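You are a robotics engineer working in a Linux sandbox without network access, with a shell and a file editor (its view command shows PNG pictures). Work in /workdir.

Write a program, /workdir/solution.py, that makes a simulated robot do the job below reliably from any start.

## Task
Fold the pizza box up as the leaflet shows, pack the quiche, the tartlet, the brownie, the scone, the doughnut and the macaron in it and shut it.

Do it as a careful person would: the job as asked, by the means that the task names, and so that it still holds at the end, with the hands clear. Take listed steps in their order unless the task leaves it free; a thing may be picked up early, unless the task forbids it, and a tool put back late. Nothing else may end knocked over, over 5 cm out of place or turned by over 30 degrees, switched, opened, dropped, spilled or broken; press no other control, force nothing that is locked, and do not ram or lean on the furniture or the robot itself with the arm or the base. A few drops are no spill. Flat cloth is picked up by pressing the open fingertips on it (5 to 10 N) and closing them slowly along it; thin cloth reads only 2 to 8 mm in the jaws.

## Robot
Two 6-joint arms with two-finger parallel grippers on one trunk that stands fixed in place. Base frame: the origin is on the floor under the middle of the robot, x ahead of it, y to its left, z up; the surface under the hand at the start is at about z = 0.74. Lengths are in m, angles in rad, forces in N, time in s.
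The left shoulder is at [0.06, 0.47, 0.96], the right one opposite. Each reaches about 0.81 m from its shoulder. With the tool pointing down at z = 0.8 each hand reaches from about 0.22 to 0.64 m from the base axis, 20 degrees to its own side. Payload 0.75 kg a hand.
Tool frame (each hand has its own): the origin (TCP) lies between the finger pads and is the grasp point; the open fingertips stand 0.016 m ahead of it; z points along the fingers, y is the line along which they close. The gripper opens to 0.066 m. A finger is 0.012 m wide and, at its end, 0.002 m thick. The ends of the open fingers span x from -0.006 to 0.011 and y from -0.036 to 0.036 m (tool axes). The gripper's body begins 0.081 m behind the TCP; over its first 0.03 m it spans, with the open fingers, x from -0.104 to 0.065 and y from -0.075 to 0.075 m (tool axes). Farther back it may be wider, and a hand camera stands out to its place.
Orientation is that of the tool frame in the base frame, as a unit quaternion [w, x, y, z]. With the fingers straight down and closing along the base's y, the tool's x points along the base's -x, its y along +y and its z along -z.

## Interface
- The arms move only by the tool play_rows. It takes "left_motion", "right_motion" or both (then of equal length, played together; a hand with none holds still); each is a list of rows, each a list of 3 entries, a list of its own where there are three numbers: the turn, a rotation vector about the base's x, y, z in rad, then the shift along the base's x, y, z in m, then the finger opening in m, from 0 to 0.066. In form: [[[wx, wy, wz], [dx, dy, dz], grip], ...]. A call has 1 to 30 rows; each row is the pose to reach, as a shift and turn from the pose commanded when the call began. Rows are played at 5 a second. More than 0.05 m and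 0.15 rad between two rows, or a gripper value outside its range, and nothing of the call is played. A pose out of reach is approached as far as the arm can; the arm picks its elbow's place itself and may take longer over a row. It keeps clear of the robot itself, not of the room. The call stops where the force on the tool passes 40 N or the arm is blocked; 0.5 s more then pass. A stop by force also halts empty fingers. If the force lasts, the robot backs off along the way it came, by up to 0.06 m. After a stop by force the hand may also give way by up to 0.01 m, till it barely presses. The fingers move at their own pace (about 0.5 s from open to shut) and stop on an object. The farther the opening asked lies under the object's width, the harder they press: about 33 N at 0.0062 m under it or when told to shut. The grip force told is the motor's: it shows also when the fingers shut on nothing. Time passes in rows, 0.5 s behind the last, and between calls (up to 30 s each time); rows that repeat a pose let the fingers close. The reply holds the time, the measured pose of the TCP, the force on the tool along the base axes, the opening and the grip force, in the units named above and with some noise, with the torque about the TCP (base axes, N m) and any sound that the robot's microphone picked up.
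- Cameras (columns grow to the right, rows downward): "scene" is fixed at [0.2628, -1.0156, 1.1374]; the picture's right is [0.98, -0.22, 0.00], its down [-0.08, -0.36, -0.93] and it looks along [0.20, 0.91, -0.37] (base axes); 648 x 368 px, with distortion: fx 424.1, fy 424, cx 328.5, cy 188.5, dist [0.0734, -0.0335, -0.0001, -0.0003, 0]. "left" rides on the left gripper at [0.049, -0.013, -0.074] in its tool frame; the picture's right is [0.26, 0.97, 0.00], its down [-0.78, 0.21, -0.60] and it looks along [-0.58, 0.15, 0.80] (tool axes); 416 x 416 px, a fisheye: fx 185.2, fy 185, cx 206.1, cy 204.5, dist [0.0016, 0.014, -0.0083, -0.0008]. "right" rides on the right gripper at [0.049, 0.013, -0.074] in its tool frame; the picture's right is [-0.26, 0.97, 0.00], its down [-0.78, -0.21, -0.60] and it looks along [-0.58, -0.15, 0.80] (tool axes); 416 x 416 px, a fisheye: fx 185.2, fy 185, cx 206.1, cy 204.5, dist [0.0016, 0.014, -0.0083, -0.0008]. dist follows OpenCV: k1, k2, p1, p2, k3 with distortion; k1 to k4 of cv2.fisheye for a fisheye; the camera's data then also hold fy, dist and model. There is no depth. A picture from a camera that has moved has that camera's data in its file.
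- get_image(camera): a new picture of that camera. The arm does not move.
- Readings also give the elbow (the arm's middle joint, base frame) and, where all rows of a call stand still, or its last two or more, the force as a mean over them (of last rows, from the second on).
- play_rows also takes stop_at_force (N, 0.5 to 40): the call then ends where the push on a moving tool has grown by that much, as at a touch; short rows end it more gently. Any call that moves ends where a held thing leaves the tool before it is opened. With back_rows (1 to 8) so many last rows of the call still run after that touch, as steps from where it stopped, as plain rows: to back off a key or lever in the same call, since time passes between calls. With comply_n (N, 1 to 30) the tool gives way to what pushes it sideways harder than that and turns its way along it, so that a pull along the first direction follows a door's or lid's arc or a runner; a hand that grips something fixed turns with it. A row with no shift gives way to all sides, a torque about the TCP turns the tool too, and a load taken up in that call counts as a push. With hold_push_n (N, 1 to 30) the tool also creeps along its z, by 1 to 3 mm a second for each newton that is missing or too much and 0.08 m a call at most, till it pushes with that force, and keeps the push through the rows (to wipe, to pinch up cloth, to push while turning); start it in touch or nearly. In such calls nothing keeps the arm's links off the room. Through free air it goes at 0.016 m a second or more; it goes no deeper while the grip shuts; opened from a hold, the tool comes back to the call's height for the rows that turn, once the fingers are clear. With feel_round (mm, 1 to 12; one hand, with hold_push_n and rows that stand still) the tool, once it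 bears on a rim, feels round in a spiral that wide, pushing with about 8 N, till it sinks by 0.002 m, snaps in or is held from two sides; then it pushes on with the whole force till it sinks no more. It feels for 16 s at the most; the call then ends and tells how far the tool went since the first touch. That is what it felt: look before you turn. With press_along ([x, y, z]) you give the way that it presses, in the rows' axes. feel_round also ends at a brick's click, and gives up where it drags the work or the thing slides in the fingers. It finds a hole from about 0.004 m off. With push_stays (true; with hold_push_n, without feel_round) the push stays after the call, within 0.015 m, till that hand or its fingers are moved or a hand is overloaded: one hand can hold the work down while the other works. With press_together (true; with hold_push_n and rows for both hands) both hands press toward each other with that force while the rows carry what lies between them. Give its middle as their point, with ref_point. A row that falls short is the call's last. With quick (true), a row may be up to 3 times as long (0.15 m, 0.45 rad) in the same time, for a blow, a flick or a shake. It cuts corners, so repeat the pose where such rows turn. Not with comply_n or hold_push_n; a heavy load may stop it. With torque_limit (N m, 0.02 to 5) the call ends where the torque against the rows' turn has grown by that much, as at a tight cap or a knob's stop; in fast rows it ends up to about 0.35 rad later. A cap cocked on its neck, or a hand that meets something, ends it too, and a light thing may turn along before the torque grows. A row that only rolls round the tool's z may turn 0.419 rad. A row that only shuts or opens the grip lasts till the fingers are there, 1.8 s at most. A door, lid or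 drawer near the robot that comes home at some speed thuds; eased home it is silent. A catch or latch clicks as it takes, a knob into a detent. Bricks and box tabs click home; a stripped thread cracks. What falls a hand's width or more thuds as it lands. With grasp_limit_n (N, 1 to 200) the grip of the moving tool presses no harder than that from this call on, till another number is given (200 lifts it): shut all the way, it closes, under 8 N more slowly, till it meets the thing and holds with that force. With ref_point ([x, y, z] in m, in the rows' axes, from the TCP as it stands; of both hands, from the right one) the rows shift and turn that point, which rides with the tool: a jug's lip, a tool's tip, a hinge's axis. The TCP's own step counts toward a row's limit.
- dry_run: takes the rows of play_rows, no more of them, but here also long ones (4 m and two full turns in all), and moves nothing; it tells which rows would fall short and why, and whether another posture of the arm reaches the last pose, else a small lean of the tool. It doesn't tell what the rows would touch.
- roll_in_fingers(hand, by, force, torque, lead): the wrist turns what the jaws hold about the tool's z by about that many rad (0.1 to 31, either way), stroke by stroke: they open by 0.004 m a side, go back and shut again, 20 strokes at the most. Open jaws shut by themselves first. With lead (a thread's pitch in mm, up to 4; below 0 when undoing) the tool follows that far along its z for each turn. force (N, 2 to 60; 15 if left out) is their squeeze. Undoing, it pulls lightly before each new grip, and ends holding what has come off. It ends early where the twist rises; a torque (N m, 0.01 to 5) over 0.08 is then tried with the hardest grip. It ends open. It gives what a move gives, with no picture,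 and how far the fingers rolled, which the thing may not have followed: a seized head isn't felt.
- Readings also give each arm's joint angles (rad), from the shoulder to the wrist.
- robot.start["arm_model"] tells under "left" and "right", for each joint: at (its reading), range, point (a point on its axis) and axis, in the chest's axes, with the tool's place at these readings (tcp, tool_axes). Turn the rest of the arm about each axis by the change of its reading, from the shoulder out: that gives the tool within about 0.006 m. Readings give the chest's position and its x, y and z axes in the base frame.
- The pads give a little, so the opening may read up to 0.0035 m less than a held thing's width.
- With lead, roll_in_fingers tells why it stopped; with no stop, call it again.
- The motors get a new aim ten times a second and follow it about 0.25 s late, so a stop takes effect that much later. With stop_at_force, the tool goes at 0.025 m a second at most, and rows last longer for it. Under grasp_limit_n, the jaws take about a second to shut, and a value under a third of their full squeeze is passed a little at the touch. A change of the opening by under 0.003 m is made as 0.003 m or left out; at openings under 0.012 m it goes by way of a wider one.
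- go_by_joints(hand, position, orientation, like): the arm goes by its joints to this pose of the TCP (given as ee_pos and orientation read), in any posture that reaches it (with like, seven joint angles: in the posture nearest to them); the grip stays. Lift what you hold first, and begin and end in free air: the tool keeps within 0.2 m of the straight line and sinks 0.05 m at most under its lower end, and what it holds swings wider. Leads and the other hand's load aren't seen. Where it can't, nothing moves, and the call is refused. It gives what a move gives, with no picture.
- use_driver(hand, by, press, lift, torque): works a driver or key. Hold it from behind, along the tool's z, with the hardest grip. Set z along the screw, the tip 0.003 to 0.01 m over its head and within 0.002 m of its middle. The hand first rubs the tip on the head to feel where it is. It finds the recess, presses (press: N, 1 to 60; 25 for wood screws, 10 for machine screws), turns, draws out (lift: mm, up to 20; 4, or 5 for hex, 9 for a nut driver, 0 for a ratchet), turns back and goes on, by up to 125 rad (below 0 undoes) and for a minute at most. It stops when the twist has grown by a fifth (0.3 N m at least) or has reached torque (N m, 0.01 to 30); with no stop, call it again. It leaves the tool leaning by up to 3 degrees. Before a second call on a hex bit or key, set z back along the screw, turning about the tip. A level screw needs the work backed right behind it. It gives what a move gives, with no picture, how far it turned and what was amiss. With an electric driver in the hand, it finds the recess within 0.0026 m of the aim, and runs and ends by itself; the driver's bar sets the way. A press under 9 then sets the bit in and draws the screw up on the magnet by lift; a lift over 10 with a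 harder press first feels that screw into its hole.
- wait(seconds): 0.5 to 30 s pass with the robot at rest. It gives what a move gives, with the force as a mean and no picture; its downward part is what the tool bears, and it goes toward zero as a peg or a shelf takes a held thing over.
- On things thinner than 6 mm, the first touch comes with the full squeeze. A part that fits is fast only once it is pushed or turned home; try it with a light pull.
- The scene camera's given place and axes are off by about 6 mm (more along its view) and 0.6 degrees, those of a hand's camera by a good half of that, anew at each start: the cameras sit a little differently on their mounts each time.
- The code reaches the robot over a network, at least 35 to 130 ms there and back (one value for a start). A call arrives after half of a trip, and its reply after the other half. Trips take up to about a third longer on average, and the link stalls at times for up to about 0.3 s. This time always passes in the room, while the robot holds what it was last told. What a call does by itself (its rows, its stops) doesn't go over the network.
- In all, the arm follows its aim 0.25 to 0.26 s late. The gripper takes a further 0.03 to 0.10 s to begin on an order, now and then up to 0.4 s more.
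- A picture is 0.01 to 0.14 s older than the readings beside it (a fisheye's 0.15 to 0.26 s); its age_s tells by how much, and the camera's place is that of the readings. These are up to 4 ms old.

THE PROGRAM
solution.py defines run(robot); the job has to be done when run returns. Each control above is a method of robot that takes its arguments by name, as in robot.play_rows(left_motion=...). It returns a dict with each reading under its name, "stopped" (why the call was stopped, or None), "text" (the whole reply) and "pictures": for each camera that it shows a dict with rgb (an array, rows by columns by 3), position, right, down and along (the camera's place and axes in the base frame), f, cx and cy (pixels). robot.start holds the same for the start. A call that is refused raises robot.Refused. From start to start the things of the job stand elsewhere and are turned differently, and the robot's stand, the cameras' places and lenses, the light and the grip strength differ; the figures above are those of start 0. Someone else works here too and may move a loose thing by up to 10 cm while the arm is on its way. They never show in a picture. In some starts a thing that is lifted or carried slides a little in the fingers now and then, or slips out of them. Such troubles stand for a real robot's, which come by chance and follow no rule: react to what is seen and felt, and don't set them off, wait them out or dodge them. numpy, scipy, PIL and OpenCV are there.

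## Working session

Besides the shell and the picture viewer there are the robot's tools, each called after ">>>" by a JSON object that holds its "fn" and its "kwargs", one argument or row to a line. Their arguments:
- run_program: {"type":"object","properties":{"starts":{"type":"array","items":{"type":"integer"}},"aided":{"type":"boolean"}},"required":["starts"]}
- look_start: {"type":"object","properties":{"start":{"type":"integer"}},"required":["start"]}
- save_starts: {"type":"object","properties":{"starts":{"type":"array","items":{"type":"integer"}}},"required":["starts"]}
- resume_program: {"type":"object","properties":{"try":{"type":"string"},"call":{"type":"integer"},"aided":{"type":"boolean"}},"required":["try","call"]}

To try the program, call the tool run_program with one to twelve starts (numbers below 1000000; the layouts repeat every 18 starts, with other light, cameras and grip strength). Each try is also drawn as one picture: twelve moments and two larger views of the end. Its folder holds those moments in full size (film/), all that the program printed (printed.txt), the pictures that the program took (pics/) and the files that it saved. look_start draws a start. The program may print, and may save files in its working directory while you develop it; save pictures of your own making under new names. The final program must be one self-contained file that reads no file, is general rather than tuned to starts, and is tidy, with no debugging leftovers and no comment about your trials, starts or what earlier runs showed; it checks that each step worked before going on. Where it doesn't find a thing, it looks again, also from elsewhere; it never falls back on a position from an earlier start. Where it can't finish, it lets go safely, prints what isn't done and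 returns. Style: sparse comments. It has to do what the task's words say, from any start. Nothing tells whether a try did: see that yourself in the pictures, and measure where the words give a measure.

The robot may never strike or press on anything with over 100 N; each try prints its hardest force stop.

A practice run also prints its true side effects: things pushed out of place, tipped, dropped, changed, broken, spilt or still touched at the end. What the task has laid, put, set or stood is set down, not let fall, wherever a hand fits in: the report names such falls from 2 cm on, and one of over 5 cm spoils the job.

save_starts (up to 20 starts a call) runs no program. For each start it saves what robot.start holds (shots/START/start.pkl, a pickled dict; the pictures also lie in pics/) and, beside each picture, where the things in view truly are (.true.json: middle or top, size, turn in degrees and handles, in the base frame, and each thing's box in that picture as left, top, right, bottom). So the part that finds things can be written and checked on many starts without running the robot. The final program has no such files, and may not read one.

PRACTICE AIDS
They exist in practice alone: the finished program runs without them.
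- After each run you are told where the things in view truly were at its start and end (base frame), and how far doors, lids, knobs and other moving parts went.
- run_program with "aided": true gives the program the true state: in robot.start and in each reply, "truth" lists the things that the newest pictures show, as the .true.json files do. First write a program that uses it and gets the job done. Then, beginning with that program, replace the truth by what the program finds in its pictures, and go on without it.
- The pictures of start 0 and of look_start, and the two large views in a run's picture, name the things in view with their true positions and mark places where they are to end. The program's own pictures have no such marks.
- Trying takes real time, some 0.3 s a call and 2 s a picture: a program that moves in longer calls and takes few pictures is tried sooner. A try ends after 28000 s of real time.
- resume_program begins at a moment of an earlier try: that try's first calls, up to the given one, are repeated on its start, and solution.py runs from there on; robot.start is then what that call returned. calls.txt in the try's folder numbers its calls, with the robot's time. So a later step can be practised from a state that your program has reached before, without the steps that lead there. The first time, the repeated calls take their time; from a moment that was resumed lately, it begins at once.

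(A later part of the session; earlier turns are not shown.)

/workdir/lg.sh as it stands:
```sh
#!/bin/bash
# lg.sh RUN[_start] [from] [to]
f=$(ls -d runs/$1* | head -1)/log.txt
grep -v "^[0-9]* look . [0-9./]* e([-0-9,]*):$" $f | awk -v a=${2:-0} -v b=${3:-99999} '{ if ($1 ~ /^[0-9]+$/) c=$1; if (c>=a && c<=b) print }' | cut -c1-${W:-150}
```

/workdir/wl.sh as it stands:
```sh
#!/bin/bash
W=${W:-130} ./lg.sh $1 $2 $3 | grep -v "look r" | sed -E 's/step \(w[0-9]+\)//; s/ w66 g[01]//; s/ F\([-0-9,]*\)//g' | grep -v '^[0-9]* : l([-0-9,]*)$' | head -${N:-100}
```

>>> {"fn": "resume_program", "kwargs": {
  "try": "077_start2",
  "call": 374,
  "aided": true
}}

```text
start 2: the program ran to its end; ended at 796 s after 89 calls; force stops 0; side effects: none; picture: runs/088_start2/film.png
truly, at the start (base frame, m): pizza box middle [0.435, -0.269, 0.741], turned 176.0 degrees; quiche middle [0.49, 0.216, 0.759], turned -126.0 degrees; pizza box inside top [0.434, -0.27, 0.743], turned 176.0 degrees; tartlet middle [0.442, 0.15, 0.759], turned -126.0 degrees; brownie middle [0.557, 0.168, 0.76], turned -126.0 degrees; scone middle [0.509, 0.101, 0.763], turned -126.0 degrees; doughnut middle [0.623, 0.119, 0.761], turned -126.0 degrees; macaron middle [0.575, 0.053, 0.761], turned -126.0 degrees; pizza box right front ear middle [0.322, -0.133, 0.741], turned to -0.0 degrees (shut 90.0, open 0.0); pizza box front wall middle [0.443, -0.142, 0.741], turned to -0.0 degrees (shut 90.0, open 0.0); pizza box wall top middle [0.445, -0.114, 0.741], turned to -0.0 degrees (shut 90.0, open 0.0); pastry board middle [0.533, 0.134, 0.745], turned -126.0 degrees; pizza box inner wall middle [0.447, -0.086, 0.741], turned to 0.0 degrees (shut 90.0, open 0.0); pizza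 box right side middle [0.313, -0.26, 0.741], turned to 0.0 degrees (shut 90.0, open 0.0); pizza box left front ear middle [0.564, -0.15, 0.741], turned to -0.0 degrees (shut 90.0, open 0.0); pizza box right back ear middle [0.305, -0.386, 0.741], turned to 0.0 degrees (shut 90.0, open 0.0)
truly, at the end (base frame, m): pizza box middle [0.362, -0.169, 0.742], turned 169.0 degrees; quiche middle [0.49, 0.216, 0.759], turned -126.0 degrees; pizza box inside top [0.362, -0.17, 0.743], turned 169.0 degrees; tartlet middle [0.442, 0.15, 0.759], turned -126.0 degrees; brownie middle [0.557, 0.168, 0.76], turned -126.0 degrees; scone middle [0.509, 0.101, 0.763], turned -126.0 degrees; doughnut middle [0.623, 0.119, 0.761], turned -126.0 degrees; macaron middle [0.575, 0.053, 0.761], turned -126.0 degrees; pizza box left back ear middle [0.416, -0.279, 0.772], turned to 89.3 degrees (shut 90.0, open 0.0); pizza box right front ear middle [0.308, -0.058, 0.773], turned to 88.7 degrees (shut 90.0, open 0.0); pizza box right back ear middle [0.266, -0.261, 0.772], turned to 68.8 degrees (shut 90.0, open 0.0); pizza box back wall middle [0.338, -0.293, 0.742], turned to -0.1 degrees (shut 90.0, open 0.0); pizza box inner wall middle [0.396, 0.011, 0.742], turned to 0.1 degrees (shut 90.0, open 0.0); pizza box wall top middle [0.391, -0.016, 0.742], turned to -0.2 degrees (shut 90.0, open 0.0); pizza box front wall middle [0.386, -0.044, 0.742], turned to 0.1 degrees (shut 90.0, open 0.0); pizza box left side middle [0.462, -0.188, 0.766], turned to 78.3 degrees (shut 90.0, open 0.0)
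truly, parts that move: pizza box right front ear turns from 90 (shut) to 0 (open) degrees: -0 at the start, -0 to 89 on the way, 88.7 at the end; pizza box front wall turns from 90 (shut) to 0 (open) degrees: -0 at the start, -0 to 0.2 on the way, 0.1 at the end; pizza box wall top turns from 90 (shut) to 0 (open) degrees: -0 at the start, -0.2 to -0 on the way, -0.2 at the end; pizza box inner wall turns from 90 (shut) to 0 (open) degrees: 0 at the start, 0 to 0.2 on the way, 0.1 at the end; pizza box right side turns from 90 (shut) to 0 (open) degrees: 0 at the start, 0 to 89.4 on the way, 76.6 at the end; pizza box left front ear turns from 90 (shut) to 0 (open) degrees: -0 at the start, -0 to 90.5 on the way, 90 at the end; pizza box right back ear turns from 90 (shut) to 0 (open) degrees: 0 at the start, 0 to 89.9 on the way, 68.8 at the end; pizza box back wall turns from 90 (shut) to 0 (open) degrees: -0.1 at the start, -0.4 to 0.1 on the way, -0.1 at the end
463 calls, cpu 30
  wall (166, 0.0, -2.0, -0.0) (166, -9.0, 18.0, -6.0)
locking the front wall: row 3 (row 3: the arm would meet the robot's body; short by 0.003 m and 0.0 rad)
  wall (171, 0.0, -1.0, -0.0) (170, -9.0, 17.0, -6.0)
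False
```

```bash
cd /workdir; sed -i 's/grep -v "look r\\|chose right"/grep -v "look r"/' wl.sh; ./wl.sh 088
```

```text
  wall (230, -0.0, 0.0, -0.0) (172, 33.0, 23.0, 2.0)
380 look l 0.95/231 e(6,-1,-1): s-=76 fe+=90 fe-=89 be-=90 box(385,-225,742,0,t0)
380 == locking the front wall:
  chose right side- 0 -1 0.0 cost 0.00 strain 0.00
389 put at [ 0.36  -0.168 -0.15 ]: box(357,-167,742,-9,t0) r(0,2,1) w40 g0
  chose left -1 -0.2 cost 0.77 strain 0.57
  chose right side- -0.07 1 0.6 cost 1.45 strain 0.50
locking the front wall: row 2 (row 2: the arm would meet the robot's body; short by 0.004 m and 0.017 rad)
405 look l 0.65/218 e(-9,6,0) [s-~91 !] [be-~88 !]: be-=69 box(369,-171,742,-10,t0)
  wall (157, -4.0, 5.0, -0.0) (86, 98.0, 81.0, 100.0)
411 look l 0.62/276 e(-2,-2,-1) [s-~88 !] [be-~87 !] [top~5 !]:
411 == locking the front wall:
  chose left -1 -0.3 cost 0.79 strain 0.49
  chose right side- -0.07 1 0.6 cost 1.51 strain 0.56
locking the front wall: row 1 (row 1: the arm would meet the robot's body; short by 0.006 m and 0.017 rad)
427 look l 0.93/181 e(0,-2,1) [s-~83 !] [be-~87 !]:
  wall (166, 0.0, -2.0, -0.0) (166, -9.0, 18.0, -6.0)
433 look l 0.74/241 e(4,-3,-0) [be-~88 !]:
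433 == locking the front wall:
  chose right side- 0 -1 0.0 cost 0.00 strain 0.00
442 put at [ 0.36  -0.168 -0.15 ]: box(355,-165,742,-9,t0) r(0,0,-1) w40 g0
  chose left -1 -0.2 cost 0.77 strain 0.57
  chose right side- -0.07 1 0.6 cost 1.45 strain 0.50
locking the front wall: row 3 (row 3: the arm would meet the robot's body; short by 0.003 m and 0.0 rad)
457 look l 0.95/179 e(5,-2,0) [be-~86 !]: box(362,-169,742,-11,t0)
  wall (171, 0.0, -1.0, -0.0) (170, -9.0, 17.0, -6.0)
463 look l 0.75/243 e(5,-3,-0) [be-~86 !]:
False
```

```bash
cd /workdir && wc -l src/*.py && cat src/job.py
```

```text
   282 src/arm.py
   129 src/arm_v1.py
   198 src/arm_v2.py
   169 src/base.py
    85 src/dev.py
    56 src/devlog.py
    11 src/e10.py
    22 src/e11.py
     7 src/e12.py
    23 src/e13.py
    20 src/e14.py
    18 src/e15.py
    24 src/e16.py
     6 src/e17.py
    13 src/e18.py
     9 src/e19.py
     6 src/e20.py
     9 src/e21.py
    26 src/e22.py
    16 src/e23.py
    13 src/e24.py
    13 src/e25.py
    16 src/e26.py
     6 src/e27.py
    16 src/e28.py
    20 src/e29.py
     7 src/e30.py
     6 src/e31.py
    37 src/e32.py
    28 src/e33.py
    37 src/e34.py
    47 src/exp1.py
    45 src/exp2.py
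    26 src/exp3.py
    26 src/exp4.py
    33 src/exp5.py
    29 src/exp6.py
    70 src/exp7.py
    73 src/exp8.py
    25 src/exp9.py
   121 src/f1.py
    75 src/f2.py
     7 src/f3.py
    92 src/f4.py
   113 src/f5.py
   160 src/f6.py
   248 src/fold.py
   244 src/fold_v1.py
   259 src/fold_v2.py
    62 src/food.py
   350 src/job.py
   332 src/job_v1.py
   341 src/job_v2.py
     7 src/m2.py
    21 src/m3.py
     6 src/m4.py
     5 src/main.py
   108 src/model.py
   132 src/pack.py
     5 src/run.py
   456 src/track.py
   273 src/track_v1.py
   395 src/track_v2.py
   277 src/work.py
     5 src/x1.py
     8 src/x2.py
  5804 total


class Job(Packer):
    def fold(self, name, want, hold=0):
        flat = Fold(self, name, 'right', 1, 0, 0).flat
        self.park('left')
        how = self.choose(product(['right'], (-1, 1), PITCHES, SPOTS[name.strip('+-')]),
                          lambda *k: Fold(self, name, *k).path(want),
                          lambda hand, c, pitch, s: abs(pitch) * (8 if flat else 0.7) + 3 * abs(s),
                          skip=[n for n in NAMES if name in lineage(n)], width=0.04)
        Fold(self, name, *how).bend(want, hold)

    def side(self, name):
        self.put(*((0.385, 0.42) if name == 'side-' else (0.37, 0.41)), -0.21, 0.23)
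        self.fold(name, 2.5, 10)

    def ear(self, name):
        self.put(0.385, 0.4, -0.21, 0.23)

        def at(hand, *k):
            return ear_pose(self.world, name, *k)

        def path(*k):
            return [at(*k, first, 0.045)[0]] + [at(*k, angle)[0] for angle in (first, 1.5, 3)]

        first = min(0, self.world.angles[name]) - 0.3
        for hand in HANDS:
            self.park(hand)
        how = self.choose(product(['right'], (-1, 1), PITCHES, (0, 0.15, -0.15, 0.3, -0.3)), path,
                          lambda hand, c, pitch, roll: 0.8 * abs(pitch) + 1.5 * abs(roll),
                          skip=[name, 'side' + name[-1]], width=0.04)
        hand = how[0]
        self.pin(OTHER[hand], [(0, 0.04), (0, 0.07)] if name[0] == 'b' else [(0, 0.19), (-0.05, 0.19), (0.05, 0.19)], path(*how))
        self.travel(hand, *at(*how, first, 0.045))
        self.look(hand)
        self.move(hand, *at(*how, first), exact=0.003)
        self.expect(name, 1.57)
        for angles in np.split(np.linspace(first + 0.1, 3, 24), 3):
            self.play(hand, *zip(*[at(*how, a) for a in angles]), grasp_limit_n=15)
            tell(self, f'ear {np.degrees(angles[-1]):.0f}', hand)  #dev
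            if self.miss(hand) > 0.014:
                raise Trouble('the ear is in the way')
        poses, widths = zip(*[at(*how, a, 0, True) for a in np.r_[np.linspace(3, 1.2, 14)[1:], 1.2]],
                            at(*how, 1.2, 0.02, True), at(*how, 1.2, 0.05))
        self.play(hand, poses, (self.arm[hand].grip,) + widths[:-1], free=True)
        self.lift_off(OTHER[hand])
        self.glance(hand)

    def work_wall(self, plan, s):
        """Hold a side upright as a stop for the front wall, and bring the left hand to the second state of the plan."""
        def states():
            return plan(*[self.world.angles[n] for n in WALL])

        def path(hand, c, pitch):
            return [straddle(self.world.crease('front', s), c, pitch, state)[0] for state in states()[::2]]

        for hand in HANDS:
            self.park(hand)
        _, c, pitch = how = self.choose(product(['left'], (-1, 1), np.arange(-0.6, 0.61, 0.1)), path, lambda *k: abs(k[2]), margin=-1)
        self.take_side(['side-'], [], (-0.03, -0.05, -0.07), path(*how))
        self.press_side(15)
        self.travel('left', *straddle(self.world.crease('front', s), c, pitch, states()[0])[:2])
        self.look('left')
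        at = partial(straddle, self.world.crease('front', s), c, pitch)
        self.move('left', *at(states()[1])[:2], exact=0.002)
        return at, states()[1:]

    def press_side(self, force):
        T = self.arm['right'].goal
        self.play('right', [T] * 3, loads=[wrench(T, -f * force * EZ) for f in (0.3, 0.7, 1)], grasp_limit_n=200)

    def follow(self, at, states, firm):
        """Take the left hand's fingertips through these states."""
        for a, b in zip(states, states[1:]):
            self.play('left', *zip(*[at(a + t * (b - a)) for t in (1 / 3, 2 / 3, 1)]), firm=firm, grasp_limit_n=200)
            tell(self, f'step (w{at(b)[1] * 1e3:.0f})', 'left')  #dev
            if self.miss('left') > 0.018:
                raise Trouble('the card does not give way')

    def raise_front(self):
        """Tip the box up by its side, so that a fingertip gets under the flat front wall."""
        self.put(0.345, 0.365, -0.165, 0.23, -0.15)
        at, states = self.work_wall(raising, -0.072)
        T = self.arm['right'].goal
        self.play('right', [T, raised(T, 0.01), raised(T, 0.02)])
        tell(self, 'tipped', HANDS)  #dev
        self.follow(at, states[:2], 0)
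        self.play('right', [raised(T, 0.01), T])
        self.press_side(15)
        tell(self, 'down', HANDS)  #dev
        for name, angle, spread in zip(WALL, (0.9, 0.6, 0.05), (0.3, 0.3, 0.1)):
            self.expect(name, angle, spread)
        with suppress(Trouble):
            self.follow(at, states[1:-8], 0)
            self.follow(at, states[1:][-9:], 0.5)
            self.take(self.robot.wait(seconds=6))
        away = (-0.028, 0.058), (-0.02, 0.07), (-0.005, 0.078), (0.012, 0.082), (0.03, 0.085), (0.05, 0.09)
        self.play('left', [at(jaws(vec(*p), 0.3))[0] for p in away], free=True)
        self.leave_side()

    def roll_in(self):
        self.put(0.375, 0.4, -0.14, 0.17)
        at, states = self.work_wall(rolling, -0.06)
        self.expect('front', 0.9)
        self.follow(at, states, 0.6)
        self.pinch_wall(at)
        self.unsure = {}
        for name, angle, spread in zip(WALL, (1.55, 1.3, 1.85), (0.04, 0.2, 0.2)):
            self.world.set_angle(name, angle, spread)
        self.leave_side()
        self.hold_wall('right', 16, (0.06, 0.075), (0.4, 0.5, 0.6, 0.7), 0.0)
        top, low = self.arm['right'].goal, self.arm['left'].pose
        for force in (14, 20, 26):
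            if self.clicks() < 2:
                self.play('right', [top] * 2, loads=wrench(top, -(force + 4) * EZ))
                self.play('left', [raised(low, -0.003)] * 3, loads=wrench(low, -force * EZ))
                tell(self, f'drag {force}', HANDS)  #dev
        self.play('left', [self.arm['left'].pose] * 3, 0.03)
        self.play('right', [top] * 3, loads=wrench(top, -28 * EZ))
        tell(self, 'home', HANDS)  #dev
        self.lift_off('right', 0.04)
        self.park('right')
        self.lift_off('left', 0.06)

    def pinch_wall(self, at):
        """Shut the left hand on the rolled wall; rocking it helps the tabs over the base."""
        def pose(tilt, w):
            return at(jaws(vec(0.0015 + 0.03 * max(0, -tilt), 0.022), tilt, w=w))[0]

        arm, widths = self.arm['left'], np.repeat([0.022, 0.016, 0.008], 2)
        for _ in range(3):
            self.play('left', [pose(tilt, 0.026) for tilt in (0.05, -0.03, -0.12, -0.12)], 0.026, firm=0.3)
            self.play('left', [pose(-0.12, max(w, 0.013)) for w in widths], widths, firm=0.3)
            tell(self, 'closed', 'left')  #dev
            for tilt in (-0.06, 0, 0.06, 0.12):
                if arm.width > 0.011:
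                    self.play('left', [pose(tilt, arm.width)] * 3, 0.0)
                    tell(self, f'rock {tilt}', 'left')  #dev
            if 0.006 < arm.width < 0.012:
                self.play('left', [pose(0, arm.width)] * 3, 0.0)
                self.play('left', [arm.pose] * 4, 0.0, grasp_limit_n=12)
                tell(self, 'light', 'left')  #dev
                return
        raise Trouble('the inner wall does not close')

    def hold_wall(self, hand, force, spots=(0,), leans=(0.6,), width=OPEN):
        """Press the fingertips on the top of the front wall."""
        def path(hand, u, lean, pitch):
            R = rx(SIGN[hand] * lean) @ ry(pitch) @ aim(-EZ, -SIGN[hand] * EY)
            return [self.world.box @ standing(R, vec(u, 0.098, z)) for z in (0.09, 0.061, 0.0525)]

        how = self.choose(product([hand], spots, leans, [0] if width else (0, 0.1, 0.2, 0.3)), path,
                          lambda hand, u, lean, pitch: lean + pitch, margin=0.018, width=width, skip=NAMES)
        self.travel(hand, path(*how)[0], width)
        self.look(hand)
        self.move(hand, path(*how)[1], exact=0.0015)
        self.bear_down(hand, path(*how)[2], force)
        tell(self, 'on wall', hand)  #dev

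    def press_home(self):
        self.put(0.375, 0.42, -0.14, 0.15)
        self.park('right')
        self.hold_wall('left', 28, leans=(0.3, 0.4, 0.5, 0.6))
        self.lift_off('left', 0.06)

    def clicks(self):
        return ' '.join(self.sounds).count('click')

    def read_wall(self):
        """See the front wall from behind and from before."""
        views = []
        for hand in HANDS:
            self.clear(hand)
        for hand, v in (('right', -0.02), ('left', 0.13)):
            self.travel(hand, self.vantages([hand], apply(self.world.box, (0, v, 0.03)), 0.13)[0][1], OPEN)
            views.append(self.calibrate(self.picture(hand)))
        self.world.loosen(0.01, 0.04)
        score = self.world.fit_wall(views)
        print('  wall', *[k for i, k in enumerate(self.world.leads['wall']) if i == 0 or np.abs(np.subtract(k, self.world.leads['wall'][0])[1:]).max() > 15][:2])  #dev
        looked(self, views[1], [(score, self.world.expected)], ())  #dev
        if score < 0.5:
            raise Trouble('the front wall is not made out')
        self.unsure = {}

    def wall_locked(self):
        self.read_wall()
        if self.angle('front') < 1.4:
            self.sounds = []
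        return self.clicks() >= 2

    def front_wall(self):
        front, over = self.angle('front'), self.angle('top', 'inner')
        if front > 1.4:
            self.press_home()
        elif front > 0.4 and over > 0.3:
            self.roll_in()
        else:
            self.raise_front()

    def wing(self, name):
        self.put(*((0.41, 0.425, -0.13, 0.15) if name == 'wing-' else (0.39, 0.42, -0.09, 0.15, -0.5)))
        self.fold(name, 3.1)

    def flap(self, name):
        self.put(0.375, 0.425, -0.14, 0.15)
        self.fold(name, 1.75)

    def over_lid(self, c, pitch, point, roll, w=0.0):
        return finger(self.world.crease('back'), c, pitch, *point, roll, w)

    def lift_lid(self, name):
        """Crease the back wall by lifting the lid at its flap, so that a finger fits under it."""
        def at(hand, c, pitch, k, out=0.0):
            back, lid, flap = [self.world.angles[n] for n in LID]
            back, lid = back + k * (1.05 - back), lid + k * (0.25 - lid)
            return self.over_lid(c, pitch, on_flap(back, lid, flap, 0.018 + out, 0), back + lid + flap - np.pi / 2)

        self.put(*PACKING)
        self.park('right')
        self.hold_wall('left', 12)
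        how = self.choose(product(['right'], (-1, 1), PITCHES), lambda *k: [at(*k, 0, 0.05)] + [at(*k, x) for x in (0, 0.5, 1)],
                          lambda hand, c, pitch: abs(pitch), margin=-1)
        self.travel('right', at(*how, 0, 0.05), 0.04)
        self.look('right')
        self.move('right', at(*how, 0), exact=0.003)
        self.play('right', [self.arm['right'].goal] * 7, 0.0, grasp_limit_n=12)
        tell(self, 'gripped', 'right')  #dev
        if self.arm['right'].width < 0.001:
            raise Trouble('the flap is not held')
        poses = [at(*how, k) for k in np.r_[np.linspace(0, 1, 15)[1:], np.linspace(1, 0.2, 10)[1:]]]
        away = poses[-1:] * 3 + [at(*how, 0.2, out) for out in (0.02, 0.04, 0.06)]
        self.expect(name, 0.25, 0.2)
        self.play('right', poses)
        self.play('right', away, 0.04, free=True)
        self.lift_off('left')
        self.glance('right')

    def swing_lid(self):
        """Sweep the lid up and over from behind, till the right hand's fingers hold both it and the back wall."""
        start = self.angle('back', 'lid')

        def at(hand, c, pitch, total, out=0.0):
            lid = max(min(0.2, total - 0.25), 0, min(self.world.angles['lid'], total - 0.2), total - np.pi / 2)
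            tilt = np.interp(total, [0.2, 0.5, 1.2, 1.9, 2.6], [0.88, 1.05, 1.0, 0.75, 0.65])
            r = np.interp(total, [0.2, 0.5, 1.2, 1.9], [0.178, 0.165, 0.15, 0.06]) + out
            w = np.interp(total, [1.1, 1.8], [0, OPEN])
            return self.over_lid(c, pitch, np.maximum(on_lid(total - lid, lid, r, 0.001), (-1, 0.005)), -tilt, w), w

        self.park('right')
        self.hold_wall('left', 12)
        totals = np.linspace(start - 0.15, 2.7, 12)
        how = self.choose(product(['right'], (-1, 1), PITCHES), lambda *k: [at(*k, t)[0] for t in totals],
                          lambda hand, c, pitch: 2 * abs(pitch), margin=-1)
        T, w = at(*how, totals[0], 0.07 * (start < 1))
        self.travel('right', raised(T, 0.03), w)
        self.look('right')
        self.move('right', at(*how, totals[0], 0.037 * (start < 1))[0], exact=0.003)
        self.move('right', at(*how, totals[0])[0])
        marks = [totals[0]] + [t for t in (0.6, 1.2, 1.9, 2.2, 2.5) if t > start] + [2.7]
        self.expect('back', 1.0, 0.4)
        self.expect('lid', 0.5, 0.4)
        for a, b in zip(marks, marks[1:]):
            if b == marks[-1]:
                T = self.arm['left'].goal
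                self.play('left', [raised(T, 0.003)] + line(T, frame(p=(0, 0.06, 0.06)) @ T), free=True)
            self.play('right', *zip(*[at(*how, t) for t in np.linspace(a, b, 9)[1:]]), firm=0.5)
            tell(self, f'lid {np.degrees(b):.0f}', 'right')  #dev
            if self.miss('right') > 0.018:
                raise Trouble('the lid is stuck')
        self.unsure = {}
        self.world.set_angle('back', 1.55, 0.05)
        self.world.set_angle('lid', 1.05, 0.08)

    def tuck(self):
        """Take the lid over from the right hand with the left, and guide the flap in behind the front wall."""
        def at(state):
            return straddle(self.world.crease('back'), c, pitch, state)

        states = pressing(0.9), tucking(1.25, self.world.angles['flap'] - 0.2), tucking(1.37, 1.95), pressing(1.6)
        _, c, pitch = self.choose(product(['left'], (-1, 1), PITCHES),
                                  lambda hand, *k: [straddle(self.world.crease('back'), *k, state)[0] for state in states],
                                  lambda hand, c, pitch: abs(pitch), margin=-1)
        self.travel('left', *at(jaws(vec(-0.228, 0.15), -0.65))[:2])
        self.look('left')
        lid, flap = self.world.angles['lid'], self.world.angles['flap']
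        self.move('left', raised(self.arm['left'].goal, 0.04))
        self.move('left', *at(pressing(lid - 0.15))[:2])
        self.move('left', *at(tucking(1.25, flap - 0.2))[:2], step=0.01, exact=0.002)
        tell(self, 'on lid', HANDS)  #dev
        self.expect('flap', 1.2, 0.5)
        self.follow(at, [tucking(1.25, a, push=(a - flap) / (1.9 - flap)) for a in np.linspace(flap, 1.9, 4)], 0.5)
        self.unsure = {}
        for name, angle, spread in zip(LID, (1.55, 1.27, 1.85), (0.05, 0.05, 0.1)):
            self.world.set_angle(name, angle, spread)
        self.look('left')
        self.follow(at, [tucking(1.25, 1.9), tucking(1.31, 1.95), tucking(1.37, 1.95), tucking(1.42, 1.9, 0.018, 0.6)], 0.5)
        self.follow(at, [tucking(1.42, 1.9, 0.018, 0.6), pressing(1.42)], 0)
        self.world.set_angle('lid', 1.43, 0.05)
        self.expect('flap', 1.35, 0.4)
        self.look('left')
        if self.world.angles['flap'] < 1.3:
            raise Trouble('the flap is outside')
        self.follow(at, [pressing(lid, force) for lid, force in ((1.42, 2), (1.52, 4), (1.61, 7))], 0)

    def shut(self):
        try:
            if self.angle('back', 'lid') < 2.75:
                self.put(*PACKING)
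                self.swing_lid()
            self.tuck()
            self.take(self.robot.wait(seconds=15))
        except Trouble:
            for name, angle in zip(LID, (0.9, 0.8, 1.0)):
                self.expect(name, angle, 0.35)
            raise
        self.move('right', backed(raised(self.arm['right'].goal, 0.01), 0.08))
        self.move('left', raised(self.arm['left'].goal, 0.1), step=0.01)
        self.unsure = {}
        for hand in HANDS:
            self.park(hand)
        self.take(self.robot.wait(seconds=10))
        for name in LID:
            self.expect(name, 1.5, 0.1 if name == 'flap' else 0.3)

    def begin(self):
        pictures = self.robot.start['pictures']
        self.discover([self.view(pictures[c], c) for c in ('scene', 'right', 'left')])

    def steps(self):
        """Each step's name, its test, its action and the tries that it is given."""
        def crease(name, least, action):
            return f'folding the {name}', lambda: self.angle(name) > least, partial(action, name), 12

        return [('finding the box', lambda: self.board is not None, self.begin, 3),
                *[crease(name, 1.3, self.side) for name in ('side-', 'side+')],
                *[crease(name, 1.42, self.ear) for name in EARS],
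                ('locking the front wall', self.wall_locked, self.front_wall, 10),
                crease('flap', 0.75, self.flap),
                *[crease(name, 1.48, self.wing) for name in ('wing-', 'wing+')],
                crease('back', 0.12, self.lift_lid),
                *[(f'packing the {name}', partial(self.packed, name), partial(self.pack, name), 5) for name in PASTRIES],
                ('shutting the lid', lambda: self.angle('back', 'lid') > 3.0, self.shut, 4)]

    def work(self):
        """Go through the steps till one can't be done; tells which are left."""
        left = list(dropwhile(lambda step: self.attempt(*step), self.steps()))
        for action, hand in product((self.clear, self.park), HANDS):
            with suppress(Trouble, self.robot.Refused):
                action(hand)
        return [what for what, *_ in left]
```

```bash
cd /workdir && cat src/fold.py
```

```text
FLAT = 0.42
LENGTH = {'side': 0.0496, 'wing': 0.0418, 'flap': 0.0416}
SPOTS = {'side': (0, -0.03, 0.03, -0.06, 0.06), 'wing': (-0.01, -0.04, 0.02), 'flap': (0, -0.03, 0.03)}


def along(a):
    return vec(np.cos(a), np.sin(a))


def outward(a):
    return vec(np.sin(a), -np.cos(a))


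def finger(F, c, pitch, x, z, roll, w):
    """The tool across the crease F, with the low corner of its inner fingertip at (x, z); c tells which way round it is."""
    R = ry(-roll) @ rx(pitch) @ aim(-EZ, c * EY)
    return F @ held(R, vec(x, 0, z), TIP - np.clip(c * pitch * 10, -1, 1) * CORNER - c * w / 2 * EY)


class Fold:
    """One fingertip holds the card down inside a crease while the other bends the panel beyond it."""

    def __init__(self, job, name, hand, c, pitch, s):
        self.job, self.name, self.hand, self.c, self.pitch, self.s = job, name, hand, c, pitch, s
        self.arm, self.length, self.floor = job.arm[hand], LENGTH[name.strip('+-')], 0.0
        # A side that is nipped flat bends its ears outward.
        self.narrowest = 0.014 if 'side' in name else 0.0
        self.update()

    def update(self):
        world = self.job.world
        self.F, self.rest = world.crease(self.name, self.s), world.angles[self.name]
        self.flat = self.rest < FLAT
        self.start = np.clip(self.rest, 0, 0.12) if self.flat else self.rest

    def at(self, a, z, roll, w):
        return finger(self.F, self.c, self.pitch, -a, z + self.floor, roll, w)

    def tip(self, w):
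        return TIP - self.c * w / 2 * EY

    def bear(self, a, states, force, grips=None, drag=0.0, **options):
        """Play (roll, opening) states with the inner fingertip pressing; then take its height as the card's."""
        arm, poses = self.arm, [self.at(a, CARD / 2, *k) for k in states]
        widths = [w for _, w in states]
        loads = [wrench(T, -f * EZ - drag * self.F[:3, 0], self.tip(w)) for T, f, w in zip(poses, np.broadcast_to(force, len(poses)), widths)]
        self.job.play(self.hand, poses, widths if grips is None else grips, loads, **options)
        higher = apply(arm.pose, self.tip(arm.width))[2] - apply(poses[-1], self.tip(widths[-1]))[2]
        self.floor, arm.wanted = np.clip(self.floor + higher, -0.005, 0.005), arm.q

    def inside(self):
        """How far the inner fingertip is from the crease."""
        return -apply(inv(self.F) @ self.arm.pose, self.tip(self.arm.width))[0]

    def plan(self, want, a=None):
        """The inner fingertip's distance from the crease, the angle that can be reached, and (roll, opening) by angle."""
        length, start = self.length, self.start
        a = a or min(0.0605 - length * np.cos(start), length + 0.004)
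        most = min(0.87, np.arcsin(min(1, 0.026 / a)))

        def edge(t):
            return vec(a, -CARD / 2) + length * along(t) + 0.0015 * outward(t)

        def state(t):
            roll = min(max(np.interp(t, angles, stuck), 0.65 * (t - start - 0.6)), most)
            w = edge(t) @ along(roll) if t - roll < np.pi / 2 else (0.0015 + a * np.sin(t)) / np.sin(t - roll)
            return roll, min(OPEN, w)

        # While the edge sticks to the outer pad, the hand has to roll along with it.
        up, angles = edge(start)[1] + 0.0025 * self.flat, np.linspace(start, np.pi, 80)
        edges = vec(a, -CARD / 2) + (length * along(angles.clip(0, 2)) + 0.0015 * outward(angles.clip(0, 2))).T
        stuck = np.maximum.accumulate(np.arctan2(edges[:, 1], edges[:, 0]) - np.arcsin((up / np.linalg.norm(edges, axis=1)).clip(-1, 1)))
        locked = angles[(stuck > most) & (angles - most < 1.05)]
        return a, min(want, *locked, most + np.arccos(max(-1, (0.003 - a * np.cos(most)) / length))), state

    def path(self, want):
        a, end, state = self.plan(want)
        return [self.at(a, 0.06, 0, OPEN)] + [self.at(a, 0, *state(t)) for t in np.linspace(self.start, end, 6)]

    def catch(self, a, w, press):
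        """Find the roll at which the outer fingertip skims the table, and shut on the card's edge."""
        job, arm, roll, wide = self.job, self.arm, -0.045, min(OPEN, w + 0.005)
        for _ in range(3):
            job.move(self.hand, self.at(a, 0.009, roll, wide), wide, exact=0.0015)
            self.bear(a, [(roll, wide)] * 3, [1, 4, 6])
            self.bear(a, [(roll, x) for x in (wide, wide, w + 0.002, w, w)], press, [wide] + [0] * 4, grasp_limit_n=6)
            tell(job, f'catch {roll:.3f} floor {self.floor * 1e3:.1f} (w{w * 1e3:.0f}) a{self.inside() * 1e3:.0f}', self.hand)  #dev
            if arm.squeeze > 3 and arm.width > self.length - 0.003:
                return roll
            roll += 0.015 if self.inside() < a - 0.0025 else -0.015
            self.bear(a, [(roll, x) for x in np.linspace(arm.width + 0.003, wide, 3)], [6, 3, 0])
            job.move(self.hand, self.at(a, 0.03, roll, wide))
            job.look(self.hand)
            self.update()
        raise Trouble('the edge slips from the finger')

    def bend(self, want, hold=0):
        job, hand, arm, press = self.job, self.hand, self.arm, 27
        job.travel(hand, self.at(self.plan(want)[0], 0.035 + 0.03 * np.sin(self.rest), 0, OPEN), OPEN)
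        job.look(hand)
        self.update()
        a, end, state = self.plan(want)
        last, w, below = self.start, state(self.start)[1], 0
        if self.flat:
            below = self.catch(a, w, press) - state(last)[0]
            a, end, state = self.plan(want, np.clip(self.inside(), 0.002, a))
        else:
            job.move(hand, self.at(a, 0.008, 0, OPEN), exact=0.0015)
            self.bear(a, [(0, OPEN)] * 3, [1, 4, 6])
            self.bear(a, [(0, x) for x in (OPEN, w + 0.002, w)], press, [OPEN, w, w - 0.005], grasp_limit_n=6)
        holding = True
        while holding and last < end - 0.01:
            if self.flat and last == self.start:
                angles, squeeze = last + vec(0.03, 0.06, 0.07, 0.07), 6
            elif self.flat and last < 0.5:
                angles, squeeze = np.r_[last, np.linspace(last, last + 0.28, 9)], 15
            else:
                angles, squeeze = np.linspace(last, min(end, last + 0.55), 7)[1:], 12 if self.flat else 9
            states, last = [(r + below, x) for r, x in map(state, angles)], angles[-1]
            nip = 0.002 if angles[0] - states[0][0] > 0.95 else 0.016 if self.flat else 0.008
            self.expect(last)
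            grips = [max(self.narrowest, min(x - nip, max(arm.grip, arm.width - 0.002))) for _, x in states]
            self.bear(a, states, press, grips, 10 * (self.flat and last < 1.2), grasp_limit_n=20 if last > 1.6 else squeeze)
            tell(job, f'bend {np.degrees(last):.0f} r{states[-1][0]:.2f} (w{states[-1][1] * 1e3:.0f}) a{self.inside() * 1e3:.0f}', hand)  #dev
            holding = arm.squeeze > 3 or arm.width > states[-1][1] - 0.012
        if not holding:
            self.expect(angles[0])
        elif hold and last > 2.2:
            self.bear(a, states[-1:] * 4, press, max(self.narrowest, states[-1][1] - 0.008))
            tell(job, 'nipped', hand)  #dev
            job.take(job.robot.wait(seconds=hold))
        self.release(max(0, state(last)[0]), last > 1.6)
        job.glance(hand)

    def expect(self, bent):
        """Where the panel should spring back to."""
        self.job.expect(self.name, max(self.rest, 0.55 * (bent - 0.26)), 0.3 if bent > 0.6 else 0.1)

    def release(self, roll, unroll):
        """Lift the fingertips before the jaws open, so that the inner one doesn't dig into the card."""
        a, w, end = self.inside(), self.arm.width, 0 if unroll else roll
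        self.floor = max(self.floor, -0.002)
        self.job.play(self.hand, [self.at(a, z, roll, w) for z in (0.001, 0.003, 0.006)])
        states = np.linspace((0.006, roll, min(OPEN, self.arm.width + 0.003)), (0.006, end, OPEN), 8)
        away = [self.at(a + 0.006 * end, 0.025, end, OPEN), self.at(a, 0.065, 0, OPEN), self.at(a + 0.05, 0.09, 0, OPEN)]
        away = [self.at(a, 0.009, end, OPEN), away[0]] + through(away)
        self.job.play(self.hand, [self.at(a, *k) for k in states] + away, [k[2] for k in states] + [OPEN] * len(away), free=True)


def on_inner(front, top, inner, r):
    """A point on the outer face of the inner wall, seen along the front crease."""
    return 0.05 * along(front) + 0.007 * along(front + top) + r * along(front + top + inner) + 0.0015 * outward(front + top + inner)


def on_lid(back, lid, r, off=0.0):
    """A point on the outer face of the lid, or `off` it, seen along the back crease."""
    return 0.05 * along(back) + r * along(back + lid) + (0.0015 + off) * outward(back + lid)


def on_flap(back, lid, flap, r, off=0.0015):
    return on_lid(back, lid, 0.1935, -0.0015) + r * along(back + lid + flap) + off * outward(back + lid + flap)


def jaws(outer, tilt, push=(0, 0), w=OPEN):
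    """Both fingertips and their pushes, from the outer one, seen along the front crease."""
    return np.array([outer, outer + w * vec(-np.cos(tilt), np.sin(tilt)), push, (0, 0)])


def straddle(F, c, pitch, state):
    """The tool's pose, opening and load for such a state."""
    outer, inner, *pushes = state
    w = np.linalg.norm(inner - outer)
    T = finger(F, c, pitch, *inner, -np.arctan2(inner[1] - outer[1], outer[0] - inner[0]), w)
    return T, w, sum(wrench(T, F[:3, :3] @ vec(f[0], 0, f[1]), TIP + side * c * w / 2 * EY) for f, side in zip(pushes, (1, -1)))


def raising(front0, top, inner):
    """The outer fingertip goes under the inner wall's edge, stands the front wall up and creases its top."""
    lean = 0.42

    def scoop(front):
        curl = np.clip(front / 0.28, 0, 1) * np.minimum(0.15 + 0.4 * vec(top, inner), 0.25)
        shape = front, top + curl[0], inner + curl[1]
        edge, a = on_inner(*shape, 0.0473), sum(shape)
        d = min((edge[1] - 0.002) / np.cos(lean), np.interp(front, [0.1, 0.5], [0.025, 0.019]))
        tip = edge - d * (vec(np.sin(lean), np.cos(lean)) if a < np.pi / 2 - lean else along(a))
        push = outward(a) * np.interp(front, [0, 0.26, 1.2], [0, 2, 2.5]) + along(a) * np.interp(front, [0.15, 0.3], [2, 0])
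        return jaws(tip, lean, -push)

    def crease(t):
        i = inner + 0.25
        return jaws(on_inner(1.55, t, i, 0.028), np.interp(t, [top, 1.2], [lean, 0.3]), -7 * outward(1.55 + t + i))

    x, z = np.maximum(on_inner(front0, top, inner, 0.0473) - (0, 0.02), (-1, 0.002))
    states = [jaws(vec(x + out, z + up), lean) for out, up in ((0.012, 0.05), (0.012, 0), (-0.011, 0))]
    states += [scoop(f) for f in (0.12, 0.2, 0.3, 0.5, 0.75, 1.0, 1.2) if f > front0]
    return states + [crease(t) for t in np.linspace(top + 0.15, max(1.45, top + 0.5), 6)]


def rolling(front0, top0, inner0):
    """One fingertip backs the front wall while the other rolls the inner wall over and down."""
    r = 0.027

    def state(front, top, inner, bend=1.0, back=0.0):
        a = front + top + inner
        tip = on_inner(front, top, inner, r) + back * outward(a)
        low = np.interp(top + inner, [1.3, 2.2, 3.14], [0.036, 0.03, 0.023])
        d = tip - low * along(front) - 0.0015 * outward(front)
        tilt = np.arctan2(d[1], -d[0])
        push = -outward(a) * bend * 0.12 / r
        backing = -outward(front) * max(0, 0.12 - tip[0] * push[1] + tip[1] * push[0]) / low * (tilt < 0.8)
        return np.array([tip + min(OPEN, np.linalg.norm(d)) * along(-min(tilt, 0.8)), tip, backing, push])

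    states = [state(front0, top0, inner0, 0, 0.015)]
    states.insert(0, states[0] + [(0, 0.05), (0, 0.05), (0, 0), (0, 0)])
    states += [state(front0 + k * (1.47 - front0), top0 + 0.15 * k, inner0 + 0.08 * k, 0.5 * k) for k in np.linspace(0, 1, 5)]
    first = min(top0 + inner0 + 0.23, 1.85)
    for both in np.linspace(first + 0.17, 2.55, max(2, round((2.55 - first) / 0.17))):
        top = np.interp(both, [first, 1.9, 3.14], [min(top0 + 0.15, 1.4), 1.4, 1.55])
        states.append(state(np.interp(both, [2, 2.9], [1.47, 1.55]), top, both - top))
    return states


def tucking(lid, flap, r=0.028, push=1.0):
    """One fingertip on the lid and the other on its flap, seen along the back crease."""
    back = np.pi / 2
    return np.array([on_lid(back, lid, 0.166), on_flap(back, lid, flap, r), -outward(back + lid) * 2 * push,
                     -outward(back + lid + flap) * 0.16 / r * push])


def pressing(lid, force=2.0):
    """One fingertip on the lid and the other clear of the front wall."""
    tip = on_lid(np.pi / 2, lid, 0.166)
    return np.array([tip, tip - (0.058, 0.014), (0, -force), (0, 0)])


def ear_pose(world, name, c, pitch, roll, angle, up=0.0, returning=False):
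    """The pose and opening with one fingertip behind the side wall and the other on its ear."""
    sx, sy = (1 if name[-1] == '+' else -1), (1 if name[0] == 'f' else -1)
    R = ry(sx * roll) @ rx(pitch) @ aim(-EZ, c * EY)
    side = 1.58 if returning else np.interp(angle, [1.3, 2.0], [world.angles['side' + name[-1]], 1.55])
    u = 0.046 * np.sin(angle) - 0.008 * np.clip(1.8 - angle, 0, 1)
    v = 0.046 * np.cos(angle) + 0.009 - np.interp(angle, [1.6, 2.8], [0, 0.004])
    w = np.clip(u + (0.002 if returning else np.interp(angle, [1.4, 2.0], [0.02, 0.002])), 0.002, OPEN)
    point = vec(sx * (0.0965 + 0.042 * np.cos(side) - u), sy * (0.098 + v), 0.042 * np.sin(side) + u * np.cos(side) + up)
    return world.box @ held(R, point, TIP - 0.016 * EZ - sx * np.sign(R[0, 1]) * w / 2 * EY), w
```

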